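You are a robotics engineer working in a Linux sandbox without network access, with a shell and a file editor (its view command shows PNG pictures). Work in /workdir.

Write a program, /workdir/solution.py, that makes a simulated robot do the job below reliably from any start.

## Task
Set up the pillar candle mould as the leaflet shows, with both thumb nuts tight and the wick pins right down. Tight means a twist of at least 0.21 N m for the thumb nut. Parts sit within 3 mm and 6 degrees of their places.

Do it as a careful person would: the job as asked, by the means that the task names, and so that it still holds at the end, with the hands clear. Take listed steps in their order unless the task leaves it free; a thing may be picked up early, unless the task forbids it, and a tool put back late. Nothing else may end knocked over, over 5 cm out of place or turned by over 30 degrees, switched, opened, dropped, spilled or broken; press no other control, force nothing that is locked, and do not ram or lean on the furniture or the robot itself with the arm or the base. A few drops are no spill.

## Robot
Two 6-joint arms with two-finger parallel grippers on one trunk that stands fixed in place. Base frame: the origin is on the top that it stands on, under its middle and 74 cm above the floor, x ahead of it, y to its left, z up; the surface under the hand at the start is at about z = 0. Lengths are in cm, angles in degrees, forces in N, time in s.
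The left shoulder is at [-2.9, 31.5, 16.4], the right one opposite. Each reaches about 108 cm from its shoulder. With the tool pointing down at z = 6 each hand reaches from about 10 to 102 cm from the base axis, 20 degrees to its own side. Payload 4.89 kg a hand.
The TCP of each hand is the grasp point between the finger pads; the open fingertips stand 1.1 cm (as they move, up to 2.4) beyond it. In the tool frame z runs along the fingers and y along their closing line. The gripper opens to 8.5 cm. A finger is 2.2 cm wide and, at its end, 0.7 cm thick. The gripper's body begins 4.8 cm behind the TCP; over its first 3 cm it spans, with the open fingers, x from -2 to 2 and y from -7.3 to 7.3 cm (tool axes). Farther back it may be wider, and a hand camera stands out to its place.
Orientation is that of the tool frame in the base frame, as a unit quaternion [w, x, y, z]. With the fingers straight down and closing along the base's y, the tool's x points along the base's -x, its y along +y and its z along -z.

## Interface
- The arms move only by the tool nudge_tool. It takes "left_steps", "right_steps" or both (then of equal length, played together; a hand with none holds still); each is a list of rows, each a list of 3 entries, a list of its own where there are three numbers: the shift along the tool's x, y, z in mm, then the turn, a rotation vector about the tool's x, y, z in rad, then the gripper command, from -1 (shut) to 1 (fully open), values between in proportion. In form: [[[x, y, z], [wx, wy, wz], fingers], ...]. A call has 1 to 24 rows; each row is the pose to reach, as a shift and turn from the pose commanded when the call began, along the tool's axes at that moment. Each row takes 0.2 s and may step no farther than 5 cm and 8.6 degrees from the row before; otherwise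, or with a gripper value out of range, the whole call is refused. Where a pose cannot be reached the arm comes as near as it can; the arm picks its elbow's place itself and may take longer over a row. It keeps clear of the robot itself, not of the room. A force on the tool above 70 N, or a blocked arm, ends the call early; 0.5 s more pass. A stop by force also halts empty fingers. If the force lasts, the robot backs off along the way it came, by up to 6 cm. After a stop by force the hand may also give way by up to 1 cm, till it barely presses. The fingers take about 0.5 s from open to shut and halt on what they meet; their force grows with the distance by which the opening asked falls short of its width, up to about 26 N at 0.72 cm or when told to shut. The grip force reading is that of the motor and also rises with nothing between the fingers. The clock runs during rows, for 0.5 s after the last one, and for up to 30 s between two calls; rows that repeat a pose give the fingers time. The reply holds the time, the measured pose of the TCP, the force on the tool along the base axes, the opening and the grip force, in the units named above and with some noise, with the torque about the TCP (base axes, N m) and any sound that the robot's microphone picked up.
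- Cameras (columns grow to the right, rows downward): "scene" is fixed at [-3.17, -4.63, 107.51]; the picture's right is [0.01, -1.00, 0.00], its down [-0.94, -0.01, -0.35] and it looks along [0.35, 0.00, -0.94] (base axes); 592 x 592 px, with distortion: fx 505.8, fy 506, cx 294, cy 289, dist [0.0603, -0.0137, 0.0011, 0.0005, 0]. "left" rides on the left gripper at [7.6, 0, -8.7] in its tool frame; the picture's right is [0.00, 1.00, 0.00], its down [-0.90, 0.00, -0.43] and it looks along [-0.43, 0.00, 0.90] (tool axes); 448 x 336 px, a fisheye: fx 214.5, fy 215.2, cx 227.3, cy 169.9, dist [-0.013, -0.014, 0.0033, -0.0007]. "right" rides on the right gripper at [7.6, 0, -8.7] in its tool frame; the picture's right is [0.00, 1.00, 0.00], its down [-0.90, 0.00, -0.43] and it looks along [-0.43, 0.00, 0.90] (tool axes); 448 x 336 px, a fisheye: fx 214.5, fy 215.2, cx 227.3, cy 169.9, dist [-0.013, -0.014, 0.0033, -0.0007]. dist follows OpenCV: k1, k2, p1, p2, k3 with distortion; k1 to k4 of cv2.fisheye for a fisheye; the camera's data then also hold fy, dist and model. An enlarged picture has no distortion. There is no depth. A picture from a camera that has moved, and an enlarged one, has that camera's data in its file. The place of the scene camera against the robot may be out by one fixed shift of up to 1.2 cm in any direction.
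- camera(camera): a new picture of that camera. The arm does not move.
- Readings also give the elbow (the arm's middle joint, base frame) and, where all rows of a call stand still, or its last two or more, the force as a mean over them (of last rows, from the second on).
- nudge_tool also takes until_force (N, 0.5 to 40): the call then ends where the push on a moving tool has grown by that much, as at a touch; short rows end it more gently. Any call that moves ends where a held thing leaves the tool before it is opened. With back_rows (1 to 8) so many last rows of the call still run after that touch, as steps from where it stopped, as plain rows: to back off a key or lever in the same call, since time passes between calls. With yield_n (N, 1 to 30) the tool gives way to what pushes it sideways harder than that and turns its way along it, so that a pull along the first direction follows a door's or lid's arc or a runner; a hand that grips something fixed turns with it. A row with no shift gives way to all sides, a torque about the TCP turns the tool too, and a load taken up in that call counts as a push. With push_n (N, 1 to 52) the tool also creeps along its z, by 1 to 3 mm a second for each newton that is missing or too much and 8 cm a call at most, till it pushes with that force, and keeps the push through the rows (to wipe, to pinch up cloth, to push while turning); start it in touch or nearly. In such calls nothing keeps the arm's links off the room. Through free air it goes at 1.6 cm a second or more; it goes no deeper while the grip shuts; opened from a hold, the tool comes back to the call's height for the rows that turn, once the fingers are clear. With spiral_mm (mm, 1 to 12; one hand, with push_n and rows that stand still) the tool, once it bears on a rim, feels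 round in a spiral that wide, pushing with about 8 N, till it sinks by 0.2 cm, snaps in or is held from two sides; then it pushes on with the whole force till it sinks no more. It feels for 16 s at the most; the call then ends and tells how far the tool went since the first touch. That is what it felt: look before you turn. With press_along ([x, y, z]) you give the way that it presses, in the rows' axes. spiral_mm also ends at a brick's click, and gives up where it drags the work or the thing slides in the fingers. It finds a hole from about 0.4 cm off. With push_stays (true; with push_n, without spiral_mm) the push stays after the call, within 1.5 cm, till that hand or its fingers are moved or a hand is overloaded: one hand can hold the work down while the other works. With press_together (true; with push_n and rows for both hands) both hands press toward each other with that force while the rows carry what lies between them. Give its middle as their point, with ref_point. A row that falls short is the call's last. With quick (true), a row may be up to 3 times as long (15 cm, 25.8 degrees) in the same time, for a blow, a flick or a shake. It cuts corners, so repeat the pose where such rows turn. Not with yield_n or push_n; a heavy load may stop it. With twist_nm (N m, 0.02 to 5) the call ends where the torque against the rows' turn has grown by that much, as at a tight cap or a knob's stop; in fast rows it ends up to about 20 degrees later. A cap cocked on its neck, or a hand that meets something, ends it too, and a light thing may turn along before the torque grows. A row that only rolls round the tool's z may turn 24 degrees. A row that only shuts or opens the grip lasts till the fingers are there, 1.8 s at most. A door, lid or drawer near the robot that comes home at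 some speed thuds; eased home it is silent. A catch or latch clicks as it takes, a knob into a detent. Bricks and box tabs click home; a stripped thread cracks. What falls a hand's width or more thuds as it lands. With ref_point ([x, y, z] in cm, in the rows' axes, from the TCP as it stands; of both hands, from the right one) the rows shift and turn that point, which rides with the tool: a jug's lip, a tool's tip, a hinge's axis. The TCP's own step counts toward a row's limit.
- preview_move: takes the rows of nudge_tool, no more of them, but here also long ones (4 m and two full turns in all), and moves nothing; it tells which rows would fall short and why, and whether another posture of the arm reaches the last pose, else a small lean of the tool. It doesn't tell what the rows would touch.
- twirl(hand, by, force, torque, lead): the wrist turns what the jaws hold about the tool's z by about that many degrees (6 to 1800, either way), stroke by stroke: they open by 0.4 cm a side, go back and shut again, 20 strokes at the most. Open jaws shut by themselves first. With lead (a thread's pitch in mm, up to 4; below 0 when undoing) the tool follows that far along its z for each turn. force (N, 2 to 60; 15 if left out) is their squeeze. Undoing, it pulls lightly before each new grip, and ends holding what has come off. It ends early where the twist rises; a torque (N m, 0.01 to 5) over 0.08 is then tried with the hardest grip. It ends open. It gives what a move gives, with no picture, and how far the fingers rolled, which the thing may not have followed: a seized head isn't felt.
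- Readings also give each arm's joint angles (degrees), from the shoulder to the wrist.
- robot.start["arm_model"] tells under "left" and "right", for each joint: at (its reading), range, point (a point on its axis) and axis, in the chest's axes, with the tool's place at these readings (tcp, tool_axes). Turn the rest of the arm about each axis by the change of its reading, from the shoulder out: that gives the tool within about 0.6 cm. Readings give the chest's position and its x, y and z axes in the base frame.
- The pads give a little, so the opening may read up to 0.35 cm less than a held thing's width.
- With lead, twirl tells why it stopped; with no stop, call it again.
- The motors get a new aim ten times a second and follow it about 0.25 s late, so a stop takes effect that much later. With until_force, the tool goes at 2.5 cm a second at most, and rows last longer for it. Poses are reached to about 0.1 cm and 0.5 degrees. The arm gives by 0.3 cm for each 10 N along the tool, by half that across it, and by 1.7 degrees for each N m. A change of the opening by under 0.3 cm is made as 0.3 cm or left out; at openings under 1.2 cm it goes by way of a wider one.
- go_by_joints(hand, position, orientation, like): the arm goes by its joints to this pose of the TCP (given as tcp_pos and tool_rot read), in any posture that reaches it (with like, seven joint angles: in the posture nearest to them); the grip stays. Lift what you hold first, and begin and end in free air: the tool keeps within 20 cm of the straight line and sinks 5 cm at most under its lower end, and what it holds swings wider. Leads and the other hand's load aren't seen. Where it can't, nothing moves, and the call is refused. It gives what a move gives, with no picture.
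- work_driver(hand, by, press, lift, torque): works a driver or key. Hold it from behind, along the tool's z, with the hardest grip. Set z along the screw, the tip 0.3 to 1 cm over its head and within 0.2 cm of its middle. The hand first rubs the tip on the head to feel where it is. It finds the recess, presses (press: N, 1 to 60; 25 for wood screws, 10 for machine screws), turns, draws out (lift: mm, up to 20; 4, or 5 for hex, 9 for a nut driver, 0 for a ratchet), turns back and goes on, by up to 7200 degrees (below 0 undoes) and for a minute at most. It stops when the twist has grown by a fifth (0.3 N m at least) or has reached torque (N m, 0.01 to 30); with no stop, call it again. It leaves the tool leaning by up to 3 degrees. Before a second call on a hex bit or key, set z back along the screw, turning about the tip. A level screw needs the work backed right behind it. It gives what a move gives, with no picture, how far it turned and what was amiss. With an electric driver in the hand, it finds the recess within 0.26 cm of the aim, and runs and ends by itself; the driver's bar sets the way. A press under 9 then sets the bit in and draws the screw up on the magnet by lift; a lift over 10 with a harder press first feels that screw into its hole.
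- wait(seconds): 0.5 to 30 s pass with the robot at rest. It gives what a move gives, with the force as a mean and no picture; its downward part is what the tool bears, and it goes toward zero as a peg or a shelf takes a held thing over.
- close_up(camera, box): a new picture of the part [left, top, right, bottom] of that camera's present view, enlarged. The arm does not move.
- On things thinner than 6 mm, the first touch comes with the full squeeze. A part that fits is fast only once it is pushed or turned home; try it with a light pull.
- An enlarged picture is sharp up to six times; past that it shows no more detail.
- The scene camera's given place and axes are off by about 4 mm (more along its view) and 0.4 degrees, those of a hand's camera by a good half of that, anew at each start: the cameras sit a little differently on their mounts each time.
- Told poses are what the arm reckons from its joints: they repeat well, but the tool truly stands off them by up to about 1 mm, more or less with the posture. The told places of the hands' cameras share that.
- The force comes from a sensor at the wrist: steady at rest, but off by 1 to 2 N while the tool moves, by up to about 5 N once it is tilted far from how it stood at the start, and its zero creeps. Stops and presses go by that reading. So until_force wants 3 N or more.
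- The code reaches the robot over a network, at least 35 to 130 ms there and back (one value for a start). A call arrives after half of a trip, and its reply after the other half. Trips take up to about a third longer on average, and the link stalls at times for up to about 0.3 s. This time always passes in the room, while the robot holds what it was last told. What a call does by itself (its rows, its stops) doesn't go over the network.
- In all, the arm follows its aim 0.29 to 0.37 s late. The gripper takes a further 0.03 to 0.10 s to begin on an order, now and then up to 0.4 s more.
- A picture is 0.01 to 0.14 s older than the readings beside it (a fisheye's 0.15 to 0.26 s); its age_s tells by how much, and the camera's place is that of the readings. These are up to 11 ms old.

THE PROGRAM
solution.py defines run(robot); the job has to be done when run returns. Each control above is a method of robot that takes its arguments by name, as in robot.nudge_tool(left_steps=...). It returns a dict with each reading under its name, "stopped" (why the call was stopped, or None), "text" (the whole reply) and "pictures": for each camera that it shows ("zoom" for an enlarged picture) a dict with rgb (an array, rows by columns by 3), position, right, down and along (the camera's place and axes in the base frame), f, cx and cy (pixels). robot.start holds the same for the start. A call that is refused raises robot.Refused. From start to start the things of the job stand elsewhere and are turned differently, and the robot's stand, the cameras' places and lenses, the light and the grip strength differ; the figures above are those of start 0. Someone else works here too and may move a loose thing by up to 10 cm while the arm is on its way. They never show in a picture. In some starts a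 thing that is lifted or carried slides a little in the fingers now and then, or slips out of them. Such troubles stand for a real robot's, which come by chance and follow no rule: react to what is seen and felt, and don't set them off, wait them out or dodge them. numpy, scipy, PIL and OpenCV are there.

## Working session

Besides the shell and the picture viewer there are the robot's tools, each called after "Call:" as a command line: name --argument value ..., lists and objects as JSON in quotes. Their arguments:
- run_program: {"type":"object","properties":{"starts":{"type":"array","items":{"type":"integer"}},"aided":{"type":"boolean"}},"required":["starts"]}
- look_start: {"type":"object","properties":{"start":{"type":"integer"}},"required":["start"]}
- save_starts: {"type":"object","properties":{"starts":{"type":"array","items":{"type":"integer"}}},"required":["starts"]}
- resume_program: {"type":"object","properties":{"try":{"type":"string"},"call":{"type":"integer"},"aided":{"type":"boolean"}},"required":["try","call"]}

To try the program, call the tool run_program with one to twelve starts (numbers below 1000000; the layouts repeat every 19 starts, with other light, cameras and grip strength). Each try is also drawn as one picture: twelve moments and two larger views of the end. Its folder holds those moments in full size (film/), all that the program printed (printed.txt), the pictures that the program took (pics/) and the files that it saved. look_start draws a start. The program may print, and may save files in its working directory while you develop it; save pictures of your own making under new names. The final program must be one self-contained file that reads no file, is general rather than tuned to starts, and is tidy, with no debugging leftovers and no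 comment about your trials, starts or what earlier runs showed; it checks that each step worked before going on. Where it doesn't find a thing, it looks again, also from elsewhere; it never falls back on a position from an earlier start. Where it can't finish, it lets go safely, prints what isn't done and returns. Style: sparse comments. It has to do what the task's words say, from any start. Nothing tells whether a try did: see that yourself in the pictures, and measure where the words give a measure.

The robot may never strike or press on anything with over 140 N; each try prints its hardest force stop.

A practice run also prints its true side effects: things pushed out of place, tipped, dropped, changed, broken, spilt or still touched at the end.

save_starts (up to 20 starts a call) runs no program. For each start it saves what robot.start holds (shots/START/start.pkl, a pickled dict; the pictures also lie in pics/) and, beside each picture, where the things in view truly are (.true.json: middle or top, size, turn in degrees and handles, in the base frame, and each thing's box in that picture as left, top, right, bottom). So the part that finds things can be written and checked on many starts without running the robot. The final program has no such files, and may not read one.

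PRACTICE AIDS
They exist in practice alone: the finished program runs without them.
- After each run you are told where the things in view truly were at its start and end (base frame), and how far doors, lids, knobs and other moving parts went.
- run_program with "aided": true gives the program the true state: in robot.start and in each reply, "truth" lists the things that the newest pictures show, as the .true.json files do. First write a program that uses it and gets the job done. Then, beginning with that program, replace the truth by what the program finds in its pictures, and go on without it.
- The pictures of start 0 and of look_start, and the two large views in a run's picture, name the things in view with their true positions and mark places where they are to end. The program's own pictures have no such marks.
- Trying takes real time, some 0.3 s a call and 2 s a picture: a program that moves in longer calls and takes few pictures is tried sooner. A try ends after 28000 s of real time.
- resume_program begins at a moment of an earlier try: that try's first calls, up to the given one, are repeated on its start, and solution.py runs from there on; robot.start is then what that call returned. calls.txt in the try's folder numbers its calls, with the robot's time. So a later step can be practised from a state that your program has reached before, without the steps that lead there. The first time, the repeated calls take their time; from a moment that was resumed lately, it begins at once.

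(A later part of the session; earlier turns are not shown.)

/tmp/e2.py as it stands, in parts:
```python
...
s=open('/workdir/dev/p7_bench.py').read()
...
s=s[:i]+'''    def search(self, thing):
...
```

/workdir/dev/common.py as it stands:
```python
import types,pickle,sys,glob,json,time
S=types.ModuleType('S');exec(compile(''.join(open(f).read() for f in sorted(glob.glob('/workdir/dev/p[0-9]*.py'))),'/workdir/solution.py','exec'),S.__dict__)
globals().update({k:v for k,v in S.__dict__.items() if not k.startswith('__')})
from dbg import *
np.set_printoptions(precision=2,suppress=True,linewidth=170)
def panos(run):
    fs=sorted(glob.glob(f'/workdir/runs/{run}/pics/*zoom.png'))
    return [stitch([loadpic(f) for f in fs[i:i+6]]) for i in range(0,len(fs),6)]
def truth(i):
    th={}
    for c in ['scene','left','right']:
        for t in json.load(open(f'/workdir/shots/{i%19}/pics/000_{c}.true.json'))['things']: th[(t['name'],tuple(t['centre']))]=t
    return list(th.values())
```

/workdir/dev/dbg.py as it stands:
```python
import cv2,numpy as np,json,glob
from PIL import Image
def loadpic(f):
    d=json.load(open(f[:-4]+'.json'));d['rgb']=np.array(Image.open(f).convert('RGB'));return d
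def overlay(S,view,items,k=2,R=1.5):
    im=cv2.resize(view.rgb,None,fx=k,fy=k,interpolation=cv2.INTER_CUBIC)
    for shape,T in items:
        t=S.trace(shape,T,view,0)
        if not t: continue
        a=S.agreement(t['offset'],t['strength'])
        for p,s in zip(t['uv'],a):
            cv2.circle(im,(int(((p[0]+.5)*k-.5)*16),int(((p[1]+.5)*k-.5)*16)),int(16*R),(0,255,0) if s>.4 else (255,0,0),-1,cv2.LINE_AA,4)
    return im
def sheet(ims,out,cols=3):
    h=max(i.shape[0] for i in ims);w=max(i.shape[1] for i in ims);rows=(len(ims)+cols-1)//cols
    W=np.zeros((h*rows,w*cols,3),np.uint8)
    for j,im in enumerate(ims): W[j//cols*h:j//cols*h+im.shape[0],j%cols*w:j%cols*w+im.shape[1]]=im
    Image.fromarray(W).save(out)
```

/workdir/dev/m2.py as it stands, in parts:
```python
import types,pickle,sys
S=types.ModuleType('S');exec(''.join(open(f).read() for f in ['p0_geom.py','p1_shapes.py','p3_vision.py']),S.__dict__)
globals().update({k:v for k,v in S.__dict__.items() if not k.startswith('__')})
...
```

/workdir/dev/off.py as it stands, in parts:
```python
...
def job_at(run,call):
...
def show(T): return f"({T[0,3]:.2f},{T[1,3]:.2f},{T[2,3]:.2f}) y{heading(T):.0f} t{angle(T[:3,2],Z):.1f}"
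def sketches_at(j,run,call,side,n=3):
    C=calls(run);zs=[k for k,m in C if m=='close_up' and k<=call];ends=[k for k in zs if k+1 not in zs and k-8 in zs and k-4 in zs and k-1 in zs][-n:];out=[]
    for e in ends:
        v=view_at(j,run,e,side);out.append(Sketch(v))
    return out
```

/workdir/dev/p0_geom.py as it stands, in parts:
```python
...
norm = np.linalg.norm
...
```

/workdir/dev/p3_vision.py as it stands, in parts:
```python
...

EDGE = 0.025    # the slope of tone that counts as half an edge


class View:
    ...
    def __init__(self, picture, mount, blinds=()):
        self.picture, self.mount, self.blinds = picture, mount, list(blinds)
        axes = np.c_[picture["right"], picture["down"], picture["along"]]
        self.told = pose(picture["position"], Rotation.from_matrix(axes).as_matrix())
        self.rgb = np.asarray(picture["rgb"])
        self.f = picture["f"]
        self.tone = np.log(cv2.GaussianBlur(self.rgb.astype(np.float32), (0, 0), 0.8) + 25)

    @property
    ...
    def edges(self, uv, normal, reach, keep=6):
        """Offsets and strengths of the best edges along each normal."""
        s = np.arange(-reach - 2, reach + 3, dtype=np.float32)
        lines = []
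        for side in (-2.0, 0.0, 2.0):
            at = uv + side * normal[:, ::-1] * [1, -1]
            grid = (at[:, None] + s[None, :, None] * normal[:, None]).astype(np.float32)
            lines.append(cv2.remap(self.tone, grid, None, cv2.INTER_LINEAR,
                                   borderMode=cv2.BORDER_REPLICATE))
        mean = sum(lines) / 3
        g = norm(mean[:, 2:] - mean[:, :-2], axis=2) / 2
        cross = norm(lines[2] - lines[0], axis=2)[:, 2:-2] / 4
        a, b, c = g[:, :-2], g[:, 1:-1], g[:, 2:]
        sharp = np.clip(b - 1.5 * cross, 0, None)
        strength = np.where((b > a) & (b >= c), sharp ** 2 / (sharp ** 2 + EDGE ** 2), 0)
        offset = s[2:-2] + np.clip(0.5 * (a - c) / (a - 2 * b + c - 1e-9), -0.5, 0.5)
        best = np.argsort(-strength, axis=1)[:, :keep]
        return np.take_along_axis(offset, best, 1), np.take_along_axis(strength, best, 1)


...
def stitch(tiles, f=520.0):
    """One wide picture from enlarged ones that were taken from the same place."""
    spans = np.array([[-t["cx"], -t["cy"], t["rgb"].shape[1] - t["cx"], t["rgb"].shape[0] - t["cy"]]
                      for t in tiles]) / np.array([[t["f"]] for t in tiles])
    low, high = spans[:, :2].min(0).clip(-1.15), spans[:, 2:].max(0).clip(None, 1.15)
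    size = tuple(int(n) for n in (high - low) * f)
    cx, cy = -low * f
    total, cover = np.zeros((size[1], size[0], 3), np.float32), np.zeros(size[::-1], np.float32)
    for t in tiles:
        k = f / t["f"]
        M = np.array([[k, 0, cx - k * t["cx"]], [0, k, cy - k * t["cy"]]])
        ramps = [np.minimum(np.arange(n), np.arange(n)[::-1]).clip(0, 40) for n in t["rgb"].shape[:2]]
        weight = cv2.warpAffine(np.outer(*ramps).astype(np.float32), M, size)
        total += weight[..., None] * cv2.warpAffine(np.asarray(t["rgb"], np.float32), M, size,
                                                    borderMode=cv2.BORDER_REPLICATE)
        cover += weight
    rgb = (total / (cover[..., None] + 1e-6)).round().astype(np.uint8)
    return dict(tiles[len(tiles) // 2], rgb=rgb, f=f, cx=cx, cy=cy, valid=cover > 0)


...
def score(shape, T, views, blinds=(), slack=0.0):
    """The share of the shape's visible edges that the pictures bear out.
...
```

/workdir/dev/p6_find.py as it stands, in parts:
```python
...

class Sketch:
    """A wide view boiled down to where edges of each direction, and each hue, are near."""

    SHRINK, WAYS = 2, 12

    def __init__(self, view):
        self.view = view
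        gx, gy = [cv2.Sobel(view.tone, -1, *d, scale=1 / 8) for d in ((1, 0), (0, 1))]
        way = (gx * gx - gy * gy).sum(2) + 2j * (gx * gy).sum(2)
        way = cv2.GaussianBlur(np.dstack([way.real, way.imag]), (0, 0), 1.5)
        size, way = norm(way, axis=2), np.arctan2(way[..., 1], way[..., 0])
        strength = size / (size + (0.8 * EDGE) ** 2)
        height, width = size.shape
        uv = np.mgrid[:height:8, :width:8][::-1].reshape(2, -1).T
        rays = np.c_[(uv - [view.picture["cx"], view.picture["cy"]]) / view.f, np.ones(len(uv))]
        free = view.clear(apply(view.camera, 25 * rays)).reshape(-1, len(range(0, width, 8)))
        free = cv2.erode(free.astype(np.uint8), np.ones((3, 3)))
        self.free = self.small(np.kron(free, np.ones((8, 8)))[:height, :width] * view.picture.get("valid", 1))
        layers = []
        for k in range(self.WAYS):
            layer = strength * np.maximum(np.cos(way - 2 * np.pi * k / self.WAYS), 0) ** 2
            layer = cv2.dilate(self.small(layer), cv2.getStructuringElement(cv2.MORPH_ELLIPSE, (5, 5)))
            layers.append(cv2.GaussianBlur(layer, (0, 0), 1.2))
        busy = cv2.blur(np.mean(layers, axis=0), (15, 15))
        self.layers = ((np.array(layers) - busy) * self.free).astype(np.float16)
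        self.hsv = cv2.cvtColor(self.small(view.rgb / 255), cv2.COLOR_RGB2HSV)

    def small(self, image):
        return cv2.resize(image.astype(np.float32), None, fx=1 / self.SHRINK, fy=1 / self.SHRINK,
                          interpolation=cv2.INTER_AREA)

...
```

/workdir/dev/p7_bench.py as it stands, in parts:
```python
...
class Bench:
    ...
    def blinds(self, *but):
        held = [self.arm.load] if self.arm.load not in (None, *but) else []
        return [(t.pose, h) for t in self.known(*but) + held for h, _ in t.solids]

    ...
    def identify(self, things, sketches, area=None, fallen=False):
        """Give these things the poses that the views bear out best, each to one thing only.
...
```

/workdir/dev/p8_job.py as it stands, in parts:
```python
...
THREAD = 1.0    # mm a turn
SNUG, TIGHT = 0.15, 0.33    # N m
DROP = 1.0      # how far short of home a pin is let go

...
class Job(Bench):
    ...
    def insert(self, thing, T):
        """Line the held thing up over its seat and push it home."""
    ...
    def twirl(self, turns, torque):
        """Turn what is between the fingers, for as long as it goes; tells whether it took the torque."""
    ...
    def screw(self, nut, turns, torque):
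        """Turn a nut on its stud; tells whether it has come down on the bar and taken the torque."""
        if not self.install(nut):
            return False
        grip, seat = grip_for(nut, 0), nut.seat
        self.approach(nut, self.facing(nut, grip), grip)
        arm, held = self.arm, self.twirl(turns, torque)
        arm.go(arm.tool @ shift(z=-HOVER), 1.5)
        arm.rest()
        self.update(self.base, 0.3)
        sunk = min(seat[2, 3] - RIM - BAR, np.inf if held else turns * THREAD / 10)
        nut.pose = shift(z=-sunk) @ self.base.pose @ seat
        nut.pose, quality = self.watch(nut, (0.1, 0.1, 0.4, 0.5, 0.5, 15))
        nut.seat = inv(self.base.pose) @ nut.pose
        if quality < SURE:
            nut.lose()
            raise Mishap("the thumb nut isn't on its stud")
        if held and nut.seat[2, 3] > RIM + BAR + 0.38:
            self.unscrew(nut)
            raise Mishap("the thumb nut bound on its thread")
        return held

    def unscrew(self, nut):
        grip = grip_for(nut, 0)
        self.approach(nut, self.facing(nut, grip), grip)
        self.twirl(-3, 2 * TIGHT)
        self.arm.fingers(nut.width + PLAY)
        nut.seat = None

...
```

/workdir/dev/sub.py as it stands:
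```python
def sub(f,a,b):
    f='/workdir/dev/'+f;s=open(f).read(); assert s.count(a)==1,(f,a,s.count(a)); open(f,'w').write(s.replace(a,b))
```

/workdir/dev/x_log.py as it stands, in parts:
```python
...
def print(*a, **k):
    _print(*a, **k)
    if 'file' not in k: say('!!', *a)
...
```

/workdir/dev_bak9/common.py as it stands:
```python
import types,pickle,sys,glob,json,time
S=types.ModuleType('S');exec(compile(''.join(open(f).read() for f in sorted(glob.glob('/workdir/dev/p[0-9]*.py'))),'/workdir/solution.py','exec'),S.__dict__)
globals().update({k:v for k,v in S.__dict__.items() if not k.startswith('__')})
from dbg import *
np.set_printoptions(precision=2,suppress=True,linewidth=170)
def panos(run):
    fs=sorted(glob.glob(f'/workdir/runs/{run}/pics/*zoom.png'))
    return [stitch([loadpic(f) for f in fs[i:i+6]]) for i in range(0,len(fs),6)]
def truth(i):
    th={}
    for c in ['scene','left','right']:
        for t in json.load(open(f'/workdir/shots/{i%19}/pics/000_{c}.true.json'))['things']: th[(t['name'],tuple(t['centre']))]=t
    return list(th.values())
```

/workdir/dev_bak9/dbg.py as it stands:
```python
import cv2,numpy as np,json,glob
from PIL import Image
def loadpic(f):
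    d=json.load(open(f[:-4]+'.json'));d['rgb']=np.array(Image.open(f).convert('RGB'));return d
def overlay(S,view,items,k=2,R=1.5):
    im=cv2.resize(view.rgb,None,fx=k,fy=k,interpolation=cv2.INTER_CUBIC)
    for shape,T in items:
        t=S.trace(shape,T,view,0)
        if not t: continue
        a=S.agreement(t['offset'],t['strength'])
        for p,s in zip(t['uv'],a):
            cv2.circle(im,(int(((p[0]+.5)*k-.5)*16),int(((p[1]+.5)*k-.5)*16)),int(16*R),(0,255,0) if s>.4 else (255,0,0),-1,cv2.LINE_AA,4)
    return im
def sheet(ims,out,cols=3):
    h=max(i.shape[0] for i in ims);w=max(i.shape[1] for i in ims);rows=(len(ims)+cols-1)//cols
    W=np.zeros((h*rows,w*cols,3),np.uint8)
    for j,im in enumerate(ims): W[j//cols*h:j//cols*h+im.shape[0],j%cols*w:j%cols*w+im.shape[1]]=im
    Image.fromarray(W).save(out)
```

```bash
cd /workdir && cat > /tmp/e5.py <<'EOF'
import sys; sys.path.insert(0,'/workdir/dev')
from sub import sub
sub('p3_vision.py','''EDGE = 0.025    # the slope of tone that counts as half an edge
''','''EDGE = 250      # the slope of tone that counts as half an edge
''')
sub('p3_vision.py','''        self.tone = np.log(cv2.GaussianBlur(self.rgb.astype(np.float32), (0, 0), 0.8) + 25)
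''','''        smooth = [cv2.GaussianBlur(plane.astype(np.float32), (0, 0), 0.8) for plane in cv2.split(self.rgb)]
        self.tone = cv2.merge([(1e4 * np.log(plane + 25)).astype(np.uint16) for plane in smooth])
''')
sub('p3_vision.py','''                                   borderMode=cv2.BORDER_REPLICATE))
        mean =''','''                                   borderMode=cv2.BORDER_REPLICATE).astype(np.float32))
        mean =''')
sub('p3_vision.py','''        total += weight[..., None] * cv2.warpAffine(np.asarray(t["rgb"], np.float32), M, size,
                                                    borderMode=cv2.BORDER_REPLICATE)
        cover += weight
    rgb = (total / (cover[..., None] + 1e-6)).round().astype(np.uint8)
''','''        for k, plane in enumerate(cv2.split(np.asarray(t["rgb"], np.float32))):
            total[..., k] += weight * cv2.warpAffine(plane, M, size, borderMode=cv2.BORDER_REPLICATE)
        cover += weight
    total /= cover[..., None] + 1e-6
    rgb = cv2.convertScaleAbs(total)
''')
sub('p3_vision.py','''        k = f / t["f"]
        M = np.array([[k, 0, cx - k * t["cx"]], [0, k, cy - k * t["cy"]]])
''','''        zoom = f / t["f"]
        M = np.array([[zoom, 0, cx - zoom * t["cx"]], [0, zoom, cy - zoom * t["cy"]]])
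''')
sub('p6_find.py','''        gx, gy = [cv2.Sobel(view.tone, -1, *d, scale=1 / 8) for d in ((1, 0), (0, 1))]
        way = (gx * gx - gy * gy).sum(2) + 2j * (gx * gy).sum(2)
        way = cv2.GaussianBlur(np.dstack([way.real, way.imag]), (0, 0), 1.5)
        size, way = norm(way, axis=2), np.arctan2(way[..., 1], way[..., 0])
''','''        size, way = slopes(view.tone)
''')
sub('p6_find.py','''class Sketch:
''','''def slopes(tone):
    """For each pixel, the squared slope of the tone and twice its direction."""
    x = y = 0
    for plane in cv2.split(tone):
        gx, gy = [cv2.Sobel(plane, cv2.CV_32F, *d, scale=1 / 8) for d in ((1, 0), (0, 1))]
        x, y = x + gx * gx - gy * gy, y + 2 * gx * gy
    x, y = [cv2.GaussianBlur(part, (0, 0), 1.5) for part in (x, y)]
    return np.hypot(x, y), np.arctan2(y, x)


class Sketch:
''')
sub('p6_find.py','''np.kron(free, np.ones((8, 8)))[:height''','''free.repeat(8, 0).repeat(8, 1)[:height''')
sub('p6_find.py','''        self.hsv = cv2.cvtColor(self.small(view.rgb / 255), cv2.COLOR_RGB2HSV)''','''        self.hsv = cv2.cvtColor(self.small(view.rgb) / 255, cv2.COLOR_RGB2HSV)''')
sub('p6_find.py','''        busy = cv2.blur(np.mean(layers, axis=0), (15, 15))
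        self.layers = ((np.array(layers) - busy) * self.free).astype(np.float16)
''','''        busy = cv2.blur(sum(layers) / self.WAYS, (15, 15))
        self.layers = np.array([((layer - busy) * self.free).astype(np.float16) for layer in layers])
''')
sub('p8_job.py','''SNUG, TIGHT = 0.15, 0.33    # N m
''','''SNUG, ENOUGH, TIGHT = 0.15, 0.24, 0.29      # N m
''')
sub('p8_job.py','''        arm, held = self.arm, self.twirl(turns, torque)
''','''        eased = max(ENOUGH, torque - 0.015 * (self.tries - self.troubles))      # for fingers that keep slipping
        arm, held = self.arm, self.twirl(turns, min(torque, eased))
''')
sub('p8_job.py','''self.twirl(-3, 2 * TIGHT)''','''self.twirl(-3, 0.66)''')
sub('p8_job.py','''self.twirl(-3, 0.66)''','''self.twirl(-3, 2 * TIGHT)''')
EOF
cat > dev/t_same.py <<'EOF'
from off import *
run='022_start143'
j=job_at(run,0)
sk=sketches_at(j,run,88,'left',5)
for t in [j.base,*j.parts[:4]]:
    j.identify([t],sk);print(show(t.pose),f'{score(t.distant,t.pose,[s.view for s in sk],j.blinds(t),1.5):.4f}')
import resource;print(resource.getrusage(resource.RUSAGE_SELF).ru_maxrss//1024, float(np.abs(sk[0].layers).astype(float).sum()), sk[0].hsv.sum())
EOF
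cd dev; python3 t_same.py; python3 /tmp/e5.py; grep -n "EDGE\|\.tone" p*.py x_log.py dbg.py; python3 t_same.py
```

```text
(30.27,2.80,0.00) y22 t0.0 0.8206
p3_vision.py:5:EDGE = 250      # the slope of tone that counts as half an edge
p3_vision.py:18:        self.tone = cv2.merge([(1e4 * np.log(plane + 25)).astype(np.uint16) for plane in smooth])
p3_vision.py:50:            lines.append(cv2.remap(self.tone, grid, None, cv2.INTER_LINEAR,
p3_vision.py:57:        strength = np.where((b > a) & (b >= c), sharp ** 2 / (sharp ** 2 + EDGE ** 2), 0)
p6_find.py:22:        size, way = slopes(view.tone)
p6_find.py:23:        strength = size / (size + (0.8 * EDGE) ** 2)
(30.27,2.80,0.00) y22 t0.0 0.8206Traceback (most recent call last):
  File "/workdir/dev/t_same.py", line 6, in <module>
    j.identify([t],sk);print(show(t.pose),f'{score(t.distant,t.pose,[s.view for s in sk],j.blinds(t),1.5):.4f}')
                             ~~~~^^^^^^^^
  File "/workdir/dev/off.py", line 22, in show
    def show(T): return f"({T[0,3]:.2f},{T[1,3]:.2f},{T[2,3]:.2f}) y{heading(T):.0f} t{angle(T[:3,2],Z):.1f}"
                            ~^^^^^
TypeError: 'NoneType' object is not subscriptable
Traceback (most recent call last):
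  File "/workdir/dev/t_same.py", line 6, in <module>
    j.identify([t],sk);print(show(t.pose),f'{score(t.distant,t.pose,[s.view for s in sk],j.blinds(t),1.5):.4f}')
                             ~~~~^^^^^^^^
  File "/workdir/dev/off.py", line 22, in show
    def show(T): return f"({T[0,3]:.2f},{T[1,3]:.2f},{T[2,3]:.2f}) y{heading(T):.0f} t{angle(T[:3,2],Z):.1f}"
                            ~^^^^^
TypeError: 'NoneType' object is not subscriptable
```

```bash
cd /workdir/dev; sed -i 's/\[j.base,\*j.parts\[:4\]\]/[j.base,j.boards[0],*j.parts[:4]]/' t_same.py; python3 -W error t_same.py; mkdir -p /tmp/old && cp ../dev_bak9/p*.py /tmp/old/ && sed 's#/workdir/dev/p\[0-9\]#/tmp/old/p[0-9]#' common.py > /tmp/old/common.py && cp mock.py off.py t_same.py dbg.py /tmp/old/ && (cd /tmp/old; python3 t_same.py)
```

```text
(30.27,2.80,0.00) y22 t0.0 0.8206
(30.72,35.46,0.00) y0 t0.0 0.8032
(18.20,34.44,1.40) y1 t0.0 0.7281
(35.15,23.35,1.35) y46 t32.5 0.6638
(42.02,29.49,1.40) y-4 t0.0 0.7440
(14.24,23.74,0.00) y4 t0.0 0.7084
279 456474.10898405313 5.0892256e+07
(30.27,2.80,0.00) y22 t0.0 0.8206
(30.72,35.46,0.00) y0 t0.0 0.8032
(18.20,34.44,1.40) y1 t0.0 0.7304
(35.15,23.35,1.35) y46 t32.3 0.6662
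(42.02,29.49,1.40) y-4 t0.0 0.7435
(14.24,23.74,0.00) y3 t0.0 0.7100
375 456474.40574008226 5.0892616e+07Exception ignored in: <_io.FileIO name='/workdir/dev/p0_geom.py' mode='rb' closefd=True>
Traceback (most recent call last):
  File "/workdir/dev/common.py", line 2, in <genexpr>
    S=types.ModuleType('S');exec(compile(''.join(open(f).read() for f in sorted(glob.glob('/workdir/dev/p[0-9]*.py'))),'/workdir/solution.py','exec'),S.__dict__)
ResourceWarning: unclosed file <_io.TextIOWrapper name='/workdir/dev/p0_geom.py' mode='r' encoding='UTF-8'>
Exception ignored in: <_io.FileIO name='/workdir/dev/p1_shapes.py' mode='rb' closefd=True>
Traceback (most recent call last):
  File "/workdir/dev/common.py", line 2, in <genexpr>
    S=types.ModuleType('S');exec(compile(''.join(open(f).read() for f in sorted(glob.glob('/workdir/dev/p[0-9]*.py'))),'/workdir/solution.py','exec'),S.__dict__)
ResourceWarning: unclosed file <_io.TextIOWrapper name='/workdir/dev/p1_shapes.py' mode='r' encoding='UTF-8'>
Exception ignored in: <_io.FileIO name='/workdir/dev/p2_arm.py' mode='rb' closefd=True>
Traceback (most recent call last):
  File "/workdir/dev/common.py", line 2, in <genexpr>
    S=types.ModuleType('S');exec(compile(''.join(open(f).read() for f in sorted(glob.glob('/workdir/dev/p[0-9]*.py'))),'/workdir/solution.py','exec'),S.__dict__)
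ResourceWarning: unclosed file <_io.TextIOWrapper name='/workdir/dev/p2_arm.py' mode='r' encoding='UTF-8'>
Exception ignored in: <_io.FileIO name='/workdir/dev/p3_vision.py' mode='rb' closefd=True>
Traceback (most recent call last):
  File "/workdir/dev/common.py", line 2, in <genexpr>
    S=types.ModuleType('S');exec(compile(''.join(open(f).read() for f in sorted(glob.glob('/workdir/dev/p[0-9]*.py'))),'/workdir/solution.py','exec'),S.__dict__)
ResourceWarning: unclosed file <_io.TextIOWrapper name='/workdir/dev/p3_vision.py' mode='r' encoding='UTF-8'>
Exception ignored in: <_io.FileIO name='/workdir/dev/p4_parts.py' mode='rb' closefd=True>
Traceback (most recent call last):
  File "/workdir/dev/common.py", line 2, in <genexpr>
    S=types.ModuleType('S');exec(compile(''.join(open(f).read() for f in sorted(glob.glob('/workdir/dev/p[0-9]*.py'))),'/workdir/solution.py','exec'),S.__dict__)
ResourceWarning: unclosed file <_io.TextIOWrapper name='/workdir/dev/p4_parts.py' mode='r' encoding='UTF-8'>
Exception ignored in: <_io.FileIO name='/workdir/dev/p5_motion.py' mode='rb' closefd=True>
Traceback (most recent call last):
  File "/workdir/dev/common.py", line 2, in <genexpr>
    S=types.ModuleType('S');exec(compile(''.join(open(f).read() for f in sorted(glob.glob('/workdir/dev/p[0-9]*.py'))),'/workdir/solution.py','exec'),S.__dict__)
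ResourceWarning: unclosed file <_io.TextIOWrapper name='/workdir/dev/p5_motion.py' mode='r' encoding='UTF-8'>
Exception ignored in: <_io.FileIO name='/workdir/dev/p6_find.py' mode='rb' closefd=True>
Traceback (most recent call last):
  File "/workdir/dev/common.py", line 2, in <genexpr>
    S=types.ModuleType('S');exec(compile(''.join(open(f).read() for f in sorted(glob.glob('/workdir/dev/p[0-9]*.py'))),'/workdir/solution.py','exec'),S.__dict__)
ResourceWarning: unclosed file <_io.TextIOWrapper name='/workdir/dev/p6_find.py' mode='r' encoding='UTF-8'>
Exception ignored in: <_io.FileIO name='/workdir/dev/p7_bench.py' mode='rb' closefd=True>
Traceback (most recent call last):
  File "/workdir/dev/common.py", line 2, in <genexpr>
    S=types.ModuleType('S');exec(compile(''.join(open(f).read() for f in sorted(glob.glob('/workdir/dev/p[0-9]*.py'))),'/workdir/solution.py','exec'),S.__dict__)
ResourceWarning: unclosed file <_io.TextIOWrapper name='/workdir/dev/p7_bench.py' mode='r' encoding='UTF-8'>
Exception ignored in: <_io.FileIO name='/workdir/dev/p8_job.py' mode='rb' closefd=True>
Traceback (most recent call last):
  File "/workdir/dev/common.py", line 2, in <genexpr>
    S=types.ModuleType('S');exec(compile(''.join(open(f).read() for f in sorted(glob.glob('/workdir/dev/p[0-9]*.py'))),'/workdir/solution.py','exec'),S.__dict__)
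ResourceWarning: unclosed file <_io.TextIOWrapper name='/workdir/dev/p8_job.py' mode='r' encoding='UTF-8'>
Exception ignored in: <_io.FileIO name='/workdir/dev/x_aid.py' mode='rb' closefd=True>
Traceback (most recent call last):
  File "/workdir/dev/mock.py", line 2, in <module>
    exec(open('/workdir/dev/x_aid.py').read().split('def note(')[0]+'def from_truth('+open('/workdir/dev/x_aid.py').read().split('def from_truth(')[1],S.__dict__)
ResourceWarning: unclosed file <_io.TextIOWrapper name='/workdir/dev/x_aid.py' mode='r' encoding='UTF-8'>
Exception ignored in: <_io.FileIO name='/workdir/dev/x_aid.py' mode='rb' closefd=True>
Traceback (most recent call last):
  File "/workdir/dev/mock.py", line 2, in <module>
    exec(open('/workdir/dev/x_aid.py').read().split('def note(')[0]+'def from_truth('+open('/workdir/dev/x_aid.py').read().split('def from_truth(')[1],S.__dict__)
ResourceWarning: unclosed file <_io.TextIOWrapper name='/workdir/dev/x_aid.py' mode='r' encoding='UTF-8'>
Exception ignored in: <_io.FileIO name='/workdir/shots/10/start.pkl' mode='rb' closefd=True>
Traceback (most recent call last):
  File "/workdir/dev/mock.py", line 32, in __init__
    s.start=pickle.load(open(f'/workdir/shots/{i}/start.pkl','rb'));s.r={k:v for k,v in s.start.items()};s.t=0
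ResourceWarning: unclosed file <_io.BufferedReader name='/workdir/shots/10/start.pkl'>
Exception ignored in: <_io.FileIO name='/workdir/runs/022_start143/state0.pkl' mode='rb' closefd=True>
Traceback (most recent call last):
  File "/workdir/dev/off.py", line 8, in job_at
    s=pickle.load(open([f for k,f in fs if k<=call][-1],'rb'))
ResourceWarning: unclosed file <_io.BufferedReader name='/workdir/runs/022_start143/state0.pkl'>
Exception ignored in: <_io.FileIO name='/workdir/runs/022_start143/state1165.pkl' mode='rb' closefd=True>
Traceback (most recent call last):
  File "/workdir/dev/off.py", line 10, in job_at
    for a,(m,c,p) in zip(j.arms,pickle.load(open(fs[-1][1],'rb'))['mounts']): a.mount,a.calibrated=m,c
ResourceWarning: unclosed file <_io.BufferedReader name='/workdir/runs/022_start143/state1165.pkl'>
Exception ignored in: <_io.FileIO name='/workdir/runs/022_start143/calls.txt' mode='rb' closefd=True>
Traceback (most recent call last):
  File "/workdir/dev/off.py", line 4, in calls
    def calls(run): return [(int(l.split()[0]),l.split()[3]) for l in open(f'/workdir/runs/{run}/calls.txt') if l[0].isdigit()]
ResourceWarning: unclosed file <_io.TextIOWrapper name='/workdir/runs/022_start143/calls.txt' mode='r' encoding='UTF-8'>
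Exception ignored in: <_io.FileIO name='/workdir/runs/022_start143/calls.txt' mode='rb' closefd=True>
Traceback (most recent call last):
  File "/workdir/dev/off.py", line 4, in calls
    def calls(run): return [(int(l.split()[0]),l.split()[3]) for l in open(f'/workdir/runs/{run}/calls.txt') if l[0].isdigit()]
ResourceWarning: unclosed file <_io.TextIOWrapper name='/workdir/runs/022_start143/calls.txt' mode='r' encoding='UTF-8'>
Exception ignored in: <_io.FileIO name='/workdir/runs/022_start143/pics/008_zoom.json' mode='rb' closefd=True>
Traceback (most recent call last):
  File "/workdir/dev/dbg.py", line 4, in loadpic
    d=json.load(open(f[:-4]+'.json'));d['rgb']=np.array(Image.open(f).convert('RGB'));return d
ResourceWarning: unclosed file <_io.TextIOWrapper name='/workdir/runs/022_start143/pics/008_zoom.json' mode='r' encoding='UTF-8'>
Exception ignored in: <_io.FileIO name='/workdir/runs/022_start143/pics/009_zoom.json' mode='rb' closefd=True>
Traceback (most recent call last):
  File "/workdir/dev/dbg.py", line 4, in loadpic
    d=json.load(open(f[:-4]+'.json'));d['rgb']=np.array(Image.open(f).convert('RGB'));return d
ResourceWarning: unclosed file <_io.TextIOWrapper name='/workdir/runs/022_start143/pics/009_zoom.json' mode='r' encoding='UTF-8'>
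Exception ignored in: <_io.FileIO name='/workdir/runs/022_start143/pics/010_zoom.json' mode='rb' closefd=True>
Traceback (most recent call last):
  File "/workdir/dev/dbg.py", line 4, in loadpic
    d=json.load(open(f[:-4]+'.json'));d['rgb']=np.array(Image.open(f).convert('RGB'));return d
ResourceWarning: unclosed file <_io.TextIOWrapper name='/workdir/runs/022_start143/pics/010_zoom.json' mode='r' encoding='UTF-8'>
Exception ignored in: <_io.FileIO name='/workdir/runs/022_start143/pics/011_zoom.json' mode='rb' closefd=True>
Traceback (most recent call last):
  File "/workdir/dev/dbg.py", line 4, in loadpic
    d=json.load(open(f[:-4]+'.json'));d['rgb']=np.array(Image.open(f).convert('RGB'));return d
ResourceWarning: unclosed file <_io.TextIOWrapper name='/workdir/runs/022_start143/pics/011_zoom.json' mode='r' encoding='UTF-8'>
Exception ignored in: <_io.FileIO name='/workdir/runs/022_start143/pics/012_zoom.json' mode='rb' closefd=True>
Traceback (most recent call last):
  File "/workdir/dev/dbg.py", line 4, in loadpic
    d=json.load(open(f[:-4]+'.json'));d['rgb']=np.array(Image.open(f).convert('RGB'));return d
ResourceWarning: unclosed file <_io.TextIOWrapper name='/workdir/runs/022_start143/pics/012_zoom.json' mode='r' encoding='UTF-8'>
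Exception ignored in: <_io.FileIO name='/workdir/runs/022_start143/pics/013_zoom.json' mode='rb' closefd=True>
Traceback (most recent call last):
  File "/workdir/dev/dbg.py", line 4, in loadpic
    d=json.load(open(f[:-4]+'.json'));d['rgb']=np.array(Image.open(f).convert('RGB'));return d
ResourceWarning: unclosed file <_io.TextIOWrapper name='/workdir/runs/022_start143/pics/013_zoom.json' mode='r' encoding='UTF-8'>
Exception ignored in: <_io.FileIO name='/workdir/runs/022_start143/pics/014_zoom.json' mode='rb' closefd=True>
Traceback (most recent call last):
  File "/workdir/dev/dbg.py", line 4, in loadpic
    d=json.load(open(f[:-4]+'.json'));d['rgb']=np.array(Image.open(f).convert('RGB'));return d
ResourceWarning: unclosed file <_io.TextIOWrapper name='/workdir/runs/022_start143/pics/014_zoom.json' mode='r' encoding='UTF-8'>
Exception ignored in: <_io.FileIO name='/workdir/runs/022_start143/pics/015_zoom.json' mode='rb' closefd=True>
Traceback (most recent call last):
  File "/workdir/dev/dbg.py", line 4, in loadpic
    d=json.load(open(f[:-4]+'.json'));d['rgb']=np.array(Image.open(f).convert('RGB'));return d
ResourceWarning: unclosed file <_io.TextIOWrapper name='/workdir/runs/022_start143/pics/015_zoom.json' mode='r' encoding='UTF-8'>
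Exception ignored in: <_io.FileIO name='/workdir/runs/022_start143/pics/016_zoom.json' mode='rb' closefd=True>
Traceback (most recent call last):
  File "/workdir/dev/dbg.py", line 4, in loadpic
    d=json.load(open(f[:-4]+'.json'));d['rgb']=np.array(Image.open(f).convert('RGB'));return d
ResourceWarning: unclosed file <_io.TextIOWrapper name='/workdir/runs/022_start143/pics/016_zoom.json' mode='r' encoding='UTF-8'>
Exception ignored in: <_io.FileIO name='/workdir/runs/022_start143/calls.txt' mode='rb' closefd=True>
Traceback (most recent call last):
  File "/workdir/dev/off.py", line 4, in calls
    def calls(run): return [(int(l.split()[0]),l.split()[3]) for l in open(f'/workdir/runs/{run}/calls.txt') if l[0].isdigit()]
ResourceWarning: unclosed file <_io.TextIOWrapper name='/workdir/runs/022_start143/calls.txt' mode='r' encoding='UTF-8'>
Exception ignored in: <_io.FileIO name='/workdir/runs/022_start143/pics/021_zoom.json' mode='rb' closefd=True>
Traceback (most recent call last):
  File "/workdir/dev/dbg.py", line 4, in loadpic
    d=json.load(open(f[:-4]+'.json'));d['rgb']=np.array(Image.open(f).convert('RGB'));return d
ResourceWarning: unclosed file <_io.TextIOWrapper name='/workdir/runs/022_start143/pics/021_zoom.json' mode='r' encoding='UTF-8'>
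Exception ignored in: <_io.FileIO name='/workdir/runs/022_start143/pics/022_zoom.json' mode='rb' closefd=True>
Traceback (most recent call last):
  File "/workdir/dev/dbg.py", line 4, in loadpic
    d=json.load(open(f[:-4]+'.json'));d['rgb']=np.array(Image.open(f).convert('RGB'));return d
ResourceWarning: unclosed file <_io.TextIOWrapper name='/workdir/runs/022_start143/pics/022_zoom.json' mode='r' encoding='UTF-8'>
Exception ignored in: <_io.FileIO name='/workdir/runs/022_start143/pics/023_zoom.json' mode='rb' closefd=True>
Traceback (most recent call last):
  File "/workdir/dev/dbg.py", line 4, in loadpic
    d=json.load(open(f[:-4]+'.json'));d['rgb']=np.array(Image.open(f).convert('RGB'));return d
ResourceWarning: unclosed file <_io.TextIOWrapper name='/workdir/runs/022_start143/pics/023_zoom.json' mode='r' encoding='UTF-8'>
Exception ignored in: <_io.FileIO name='/workdir/runs/022_start143/pics/024_zoom.json' mode='rb' closefd=True>
Traceback (most recent call last):
  File "/workdir/dev/dbg.py", line 4, in loadpic
    d=json.load(open(f[:-4]+'.json'));d['rgb']=np.array(Image.open(f).convert('RGB'));return d
ResourceWarning: unclosed file <_io.TextIOWrapper name='/workdir/runs/022_start143/pics/024_zoom.json' mode='r' encoding='UTF-8'>
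Exception ignored in: <_io.FileIO name='/workdir/runs/022_start143/pics/025_zoom.json' mode='rb' closefd=True>
Traceback (most recent call last):
  File "/workdir/dev/dbg.py", line 4, in loadpic
    d=json.load(open(f[:-4]+'.json'));d['rgb']=np.array(Image.open(f).convert('RGB'));return d
ResourceWarning: unclosed file <_io.TextIOWrapper name='/workdir/runs/022_start143/pics/025_zoom.json' mode='r' encoding='UTF-8'>
Exception ignored in: <_io.FileIO name='/workdir/runs/022_start143/pics/026_zoom.json' mode='rb' closefd=True>
Traceback (most recent call last):
  File "/workdir/dev/dbg.py", line 4, in loadpic
    d=json.load(open(f[:-4]+'.json'));d['rgb']=np.array(Image.open(f).convert('RGB'));return d
ResourceWarning: unclosed file <_io.TextIOWrapper name='/workdir/runs/022_start143/pics/026_zoom.json' mode='r' encoding='UTF-8'>
Exception ignored in: <_io.FileIO name='/workdir/runs/022_start143/pics/027_zoom.json' mode='rb' closefd=True>
Traceback (most recent call last):
  File "/workdir/dev/dbg.py", line 4, in loadpic
    d=json.load(open(f[:-4]+'.json'));d['rgb']=np.array(Image.open(f).convert('RGB'));return d
ResourceWarning: unclosed file <_io.TextIOWrapper name='/workdir/runs/022_start143/pics/027_zoom.json' mode='r' encoding='UTF-8'>
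Exception ignored in: <_io.FileIO name='/workdir/runs/022_start143/pics/028_zoom.json' mode='rb' closefd=True>
Traceback (most recent call last):
  File "/workdir/dev/dbg.py", line 4, in loadpic
    d=json.load(open(f[:-4]+'.json'));d['rgb']=np.array(Image.open(f).convert('RGB'));return d
ResourceWarning: unclosed file <_io.TextIOWrapper name='/workdir/runs/022_start143/pics/028_zoom.json' mode='r' encoding='UTF-8'>
Exception ignored in: <_io.FileIO name='/workdir/runs/022_start143/pics/029_zoom.json' mode='rb' closefd=True>
Traceback (most recent call last):
  File "/workdir/dev/dbg.py", line 4, in loadpic
    d=json.load(open(f[:-4]+'.json'));d['rgb']=np.array(Image.open(f).convert('RGB'));return d
ResourceWarning: unclosed file <_io.TextIOWrapper name='/workdir/runs/022_start143/pics/029_zoom.json' mode='r' encoding='UTF-8'>
Exception ignored in: <_io.FileIO name='/workdir/runs/022_start143/calls.txt' mode='rb' closefd=True>
Traceback (most recent call last):
  File "/workdir/dev/off.py", line 4, in calls
    def calls(run): return [(int(l.split()[0]),l.split()[3]) for l in open(f'/workdir/runs/{run}/calls.txt') if l[0].isdigit()]
ResourceWarning: unclosed file <_io.TextIOWrapper name='/workdir/runs/022_start143/calls.txt' mode='r' encoding='UTF-8'>
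Exception ignored in: <_io.FileIO name='/workdir/runs/022_start143/pics/033_zoom.json' mode='rb' closefd=True>
Traceback (most recent call last):
  File "/workdir/dev/dbg.py", line 4, in loadpic
    d=json.load(open(f[:-4]+'.json'));d['rgb']=np.array(Image.open(f).convert('RGB'));return d
ResourceWarning: unclosed file <_io.TextIOWrapper name='/workdir/runs/022_start143/pics/033_zoom.json' mode='r' encoding='UTF-8'>
Exception ignored in: <_io.FileIO name='/workdir/runs/022_start143/pics/034_zoom.json' mode='rb' closefd=True>
Traceback (most recent call last):
  File "/workdir/dev/dbg.py", line 4, in loadpic
    d=json.load(open(f[:-4]+'.json'));d['rgb']=np.array(Image.open(f).convert('RGB'));return d
ResourceWarning: unclosed file <_io.TextIOWrapper name='/workdir/runs/022_start143/pics/034_zoom.json' mode='r' encoding='UTF-8'>
Exception ignored in: <_io.FileIO name='/workdir/runs/022_start143/pics/035_zoom.json' mode='rb' closefd=True>
Traceback (most recent call last):
  File "/workdir/dev/dbg.py", line 4, in loadpic
    d=json.load(open(f[:-4]+'.json'));d['rgb']=np.array(Image.open(f).convert('RGB'));return d
ResourceWarning: unclosed file <_io.TextIOWrapper name='/workdir/runs/022_start143/pics/035_zoom.json' mode='r' encoding='UTF-8'>
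Exception ignored in: <_io.FileIO name='/workdir/runs/022_start143/pics/036_zoom.json' mode='rb' closefd=True>
Traceback (most recent call last):
  File "/workdir/dev/dbg.py", line 4, in loadpic
    d=json.load(open(f[:-4]+'.json'));d['rgb']=np.array(Image.open(f).convert('RGB'));return d
ResourceWarning: unclosed file <_io.TextIOWrapper name='/workdir/runs/022_start143/pics/036_zoom.json' mode='r' encoding='UTF-8'>
Exception ignored in: <_io.FileIO name='/workdir/runs/022_start143/pics/037_zoom.json' mode='rb' closefd=True>
Traceback (most recent call last):
  File "/workdir/dev/dbg.py", line 4, in loadpic
    d=json.load(open(f[:-4]+'.json'));d['rgb']=np.array(Image.open(f).convert('RGB'));return d
ResourceWarning: unclosed file <_io.TextIOWrapper name='/workdir/runs/022_start143/pics/037_zoom.json' mode='r' encoding='UTF-8'>
Exception ignored in: <_io.FileIO name='/workdir/runs/022_start143/pics/038_zoom.json' mode='rb' closefd=True>
Traceback (most recent call last):
  File "/workdir/dev/dbg.py", line 4, in loadpic
    d=json.load(open(f[:-4]+'.json'));d['rgb']=np.array(Image.open(f).convert('RGB'));return d
ResourceWarning: unclosed file <_io.TextIOWrapper name='/workdir/runs/022_start143/pics/038_zoom.json' mode='r' encoding='UTF-8'>
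Exception ignored in: <_io.FileIO name='/workdir/runs/022_start143/pics/039_zoom.json' mode='rb' closefd=True>
Traceback (most recent call last):
  File "/workdir/dev/dbg.py", line 4, in loadpic
    d=json.load(open(f[:-4]+'.json'));d['rgb']=np.array(Image.open(f).convert('RGB'));return d
ResourceWarning: unclosed file <_io.TextIOWrapper name='/workdir/runs/022_start143/pics/039_zoom.json' mode='r' encoding='UTF-8'>
Exception ignored in: <_io.FileIO name='/workdir/runs/022_start143/pics/040_zoom.json' mode='rb' closefd=True>
Traceback (most recent call last):
  File "/workdir/dev/dbg.py", line 4, in loadpic
    d=json.load(open(f[:-4]+'.json'));d['rgb']=np.array(Image.open(f).convert('RGB'));return d
ResourceWarning: unclosed file <_io.TextIOWrapper name='/workdir/runs/022_start143/pics/040_zoom.json' mode='r' encoding='UTF-8'>
Exception ignored in: <_io.FileIO name='/workdir/runs/022_start143/pics/041_zoom.json' mode='rb' closefd=True>
Traceback (most recent call last):
  File "/workdir/dev/dbg.py", line 4, in loadpic
    d=json.load(open(f[:-4]+'.json'));d['rgb']=np.array(Image.open(f).convert('RGB'));return d
ResourceWarning: unclosed file <_io.TextIOWrapper name='/workdir/runs/022_start143/pics/041_zoom.json' mode='r' encoding='UTF-8'>
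Exception ignored in: <_io.FileIO name='/workdir/runs/022_start143/calls.txt' mode='rb' closefd=True>
Traceback (most recent call last):
  File "/workdir/dev/off.py", line 4, in calls
    def calls(run): return [(int(l.split()[0]),l.split()[3]) for l in open(f'/workdir/runs/{run}/calls.txt') if l[0].isdigit()]
ResourceWarning: unclosed file <_io.TextIOWrapper name='/workdir/runs/022_start143/calls.txt' mode='r' encoding='UTF-8'>
Exception ignored in: <_io.FileIO name='/workdir/runs/022_start143/pics/075_zoom.json' mode='rb' closefd=True>
Traceback (most recent call last):
  File "/workdir/dev/dbg.py", line 4, in loadpic
    d=json.load(open(f[:-4]+'.json'));d['rgb']=np.array(Image.open(f).convert('RGB'));return d
ResourceWarning: unclosed file <_io.TextIOWrapper name='/workdir/runs/022_start143/pics/075_zoom.json' mode='r' encoding='UTF-8'>
Exception ignored in: <_io.FileIO name='/workdir/runs/022_start143/pics/076_zoom.json' mode='rb' closefd=True>
Traceback (most recent call last):
  File "/workdir/dev/dbg.py", line 4, in loadpic
    d=json.load(open(f[:-4]+'.json'));d['rgb']=np.array(Image.open(f).convert('RGB'));return d
ResourceWarning: unclosed file <_io.TextIOWrapper name='/workdir/runs/022_start143/pics/076_zoom.json' mode='r' encoding='UTF-8'>
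Exception ignored in: <_io.FileIO name='/workdir/runs/022_start143/pics/077_zoom.json' mode='rb' closefd=True>
Traceback (most recent call last):
  File "/workdir/dev/dbg.py", line 4, in loadpic
    d=json.load(open(f[:-4]+'.json'));d['rgb']=np.array(Image.open(f).convert('RGB'));return d
ResourceWarning: unclosed file <_io.TextIOWrapper name='/workdir/runs/022_start143/pics/077_zoom.json' mode='r' encoding='UTF-8'>
Exception ignored in: <_io.FileIO name='/workdir/runs/022_start143/pics/078_zoom.json' mode='rb' closefd=True>
Traceback (most recent call last):
  File "/workdir/dev/dbg.py", line 4, in loadpic
    d=json.load(open(f[:-4]+'.json'));d['rgb']=np.array(Image.open(f).convert('RGB'));return d
ResourceWarning: unclosed file <_io.TextIOWrapper name='/workdir/runs/022_start143/pics/078_zoom.json' mode='r' encoding='UTF-8'>
Exception ignored in: <_io.FileIO name='/workdir/runs/022_start143/pics/079_zoom.json' mode='rb' closefd=True>
Traceback (most recent call last):
  File "/workdir/dev/dbg.py", line 4, in loadpic
    d=json.load(open(f[:-4]+'.json'));d['rgb']=np.array(Image.open(f).convert('RGB'));return d
ResourceWarning: unclosed file <_io.TextIOWrapper name='/workdir/runs/022_start143/pics/079_zoom.json' mode='r' encoding='UTF-8'>
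Exception ignored in: <_io.FileIO name='/workdir/runs/022_start143/pics/080_zoom.json' mode='rb' closefd=True>
Traceback (most recent call last):
  File "/workdir/dev/dbg.py", line 4, in loadpic
    d=json.load(open(f[:-4]+'.json'));d['rgb']=np.array(Image.open(f).convert('RGB'));return d
ResourceWarning: unclosed file <_io.TextIOWrapper name='/workdir/runs/022_start143/pics/080_zoom.json' mode='r' encoding='UTF-8'>
Exception ignored in: <_io.FileIO name='/workdir/runs/022_start143/pics/081_zoom.json' mode='rb' closefd=True>
Traceback (most recent call last):
  File "/workdir/dev/dbg.py", line 4, in loadpic
    d=json.load(open(f[:-4]+'.json'));d['rgb']=np.array(Image.open(f).convert('RGB'));return d
ResourceWarning: unclosed file <_io.TextIOWrapper name='/workdir/runs/022_start143/pics/081_zoom.json' mode='r' encoding='UTF-8'>
Exception ignored in: <_io.FileIO name='/workdir/runs/022_start143/pics/082_zoom.json' mode='rb' closefd=True>
Traceback (most recent call last):
  File "/workdir/dev/dbg.py", line 4, in loadpic
    d=json.load(open(f[:-4]+'.json'));d['rgb']=np.array(Image.open(f).convert('RGB'));return d
ResourceWarning: unclosed file <_io.TextIOWrapper name='/workdir/runs/022_start143/pics/082_zoom.json' mode='r' encoding='UTF-8'>
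Exception ignored in: <_io.FileIO name='/workdir/runs/022_start143/pics/083_zoom.json' mode='rb' closefd=True>
Traceback (most recent call last):
  File "/workdir/dev/dbg.py", line 4, in loadpic
    d=json.load(open(f[:-4]+'.json'));d['rgb']=np.array(Image.open(f).convert('RGB'));return d
ResourceWarning: unclosed file <_io.TextIOWrapper name='/workdir/runs/022_start143/pics/083_zoom.json' mode='r' encoding='UTF-8'>
Exception ignored in: <_io.FileIO name='/workdir/runs/022_start143/calls.txt' mode='rb' closefd=True>
Traceback (most recent call last):
  File "/workdir/dev/off.py", line 4, in calls
    def calls(run): return [(int(l.split()[0]),l.split()[3]) for l in open(f'/workdir/runs/{run}/calls.txt') if l[0].isdigit()]
ResourceWarning: unclosed file <_io.TextIOWrapper name='/workdir/runs/022_start143/calls.txt' mode='r' encoding='UTF-8'>
Exception ignored in: <_io.FileIO name='/workdir/runs/022_start143/pics/088_zoom.json' mode='rb' closefd=True>
Traceback (most recent call last):
  File "/workdir/dev/dbg.py", line 4, in loadpic
    d=json.load(open(f[:-4]+'.json'));d['rgb']=np.array(Image.open(f).convert('RGB'));return d
ResourceWarning: unclosed file <_io.TextIOWrapper name='/workdir/runs/022_start143/pics/088_zoom.json' mode='r' encoding='UTF-8'>
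Exception ignored in: <_io.FileIO name='/workdir/runs/022_start143/pics/089_zoom.json' mode='rb' closefd=True>
Traceback (most recent call last):
  File "/workdir/dev/dbg.py", line 4, in loadpic
    d=json.load(open(f[:-4]+'.json'));d['rgb']=np.array(Image.open(f).convert('RGB'));return d
ResourceWarning: unclosed file <_io.TextIOWrapper name='/workdir/runs/022_start143/pics/089_zoom.json' mode='r' encoding='UTF-8'>
Exception ignored in: <_io.FileIO name='/workdir/runs/022_start143/pics/090_zoom.json' mode='rb' closefd=True>
Traceback (most recent call last):
  File "/workdir/dev/dbg.py", line 4, in loadpic
    d=json.load(open(f[:-4]+'.json'));d['rgb']=np.array(Image.open(f).convert('RGB'));return d
ResourceWarning: unclosed file <_io.TextIOWrapper name='/workdir/runs/022_start143/pics/090_zoom.json' mode='r' encoding='UTF-8'>
Exception ignored in: <_io.FileIO name='/workdir/runs/022_start143/pics/091_zoom.json' mode='rb' closefd=True>
Traceback (most recent call last):
  File "/workdir/dev/dbg.py", line 4, in loadpic
    d=json.load(open(f[:-4]+'.json'));d['rgb']=np.array(Image.open(f).convert('RGB'));return d
ResourceWarning: unclosed file <_io.TextIOWrapper name='/workdir/runs/022_start143/pics/091_zoom.json' mode='r' encoding='UTF-8'>
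Exception ignored in: <_io.FileIO name='/workdir/runs/022_start143/pics/092_zoom.json' mode='rb' closefd=True>
Traceback (most recent call last):
  File "/workdir/dev/dbg.py", line 4, in loadpic
    d=json.load(open(f[:-4]+'.json'));d['rgb']=np.array(Image.open(f).convert('RGB'));return d
ResourceWarning: unclosed file <_io.TextIOWrapper name='/workdir/runs/022_start143/pics/092_zoom.json' mode='r' encoding='UTF-8'>
Exception ignored in: <_io.FileIO name='/workdir/runs/022_start143/pics/093_zoom.json' mode='rb' closefd=True>
Traceback (most recent call last):
  File "/workdir/dev/dbg.py", line 4, in loadpic
    d=json.load(open(f[:-4]+'.json'));d['rgb']=np.array(Image.open(f).convert('RGB'));return d
ResourceWarning: unclosed file <_io.TextIOWrapper name='/workdir/runs/022_start143/pics/093_zoom.json' mode='r' encoding='UTF-8'>
Exception ignored in: <_io.FileIO name='/workdir/runs/022_start143/pics/094_zoom.json' mode='rb' closefd=True>
Traceback (most recent call last):
  File "/workdir/dev/dbg.py", line 4, in loadpic
    d=json.load(open(f[:-4]+'.json'));d['rgb']=np.array(Image.open(f).convert('RGB'));return d
ResourceWarning: unclosed file <_io.TextIOWrapper name='/workdir/runs/022_start143/pics/094_zoom.json' mode='r' encoding='UTF-8'>
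Exception ignored in: <_io.FileIO name='/workdir/runs/022_start143/pics/095_zoom.json' mode='rb' closefd=True>
Traceback (most recent call last):
  File "/workdir/dev/dbg.py", line 4, in loadpic
    d=json.load(open(f[:-4]+'.json'));d['rgb']=np.array(Image.open(f).convert('RGB'));return d
ResourceWarning: unclosed file <_io.TextIOWrapper name='/workdir/runs/022_start143/pics/095_zoom.json' mode='r' encoding='UTF-8'>
Exception ignored in: <_io.FileIO name='/workdir/runs/022_start143/pics/096_zoom.json' mode='rb' closefd=True>
Traceback (most recent call last):
  File "/workdir/dev/dbg.py", line 4, in loadpic
    d=json.load(open(f[:-4]+'.json'));d['rgb']=np.array(Image.open(f).convert('RGB'));return d
ResourceWarning: unclosed file <_io.TextIOWrapper name='/workdir/runs/022_start143/pics/096_zoom.json' mode='r' encoding='UTF-8'>
```

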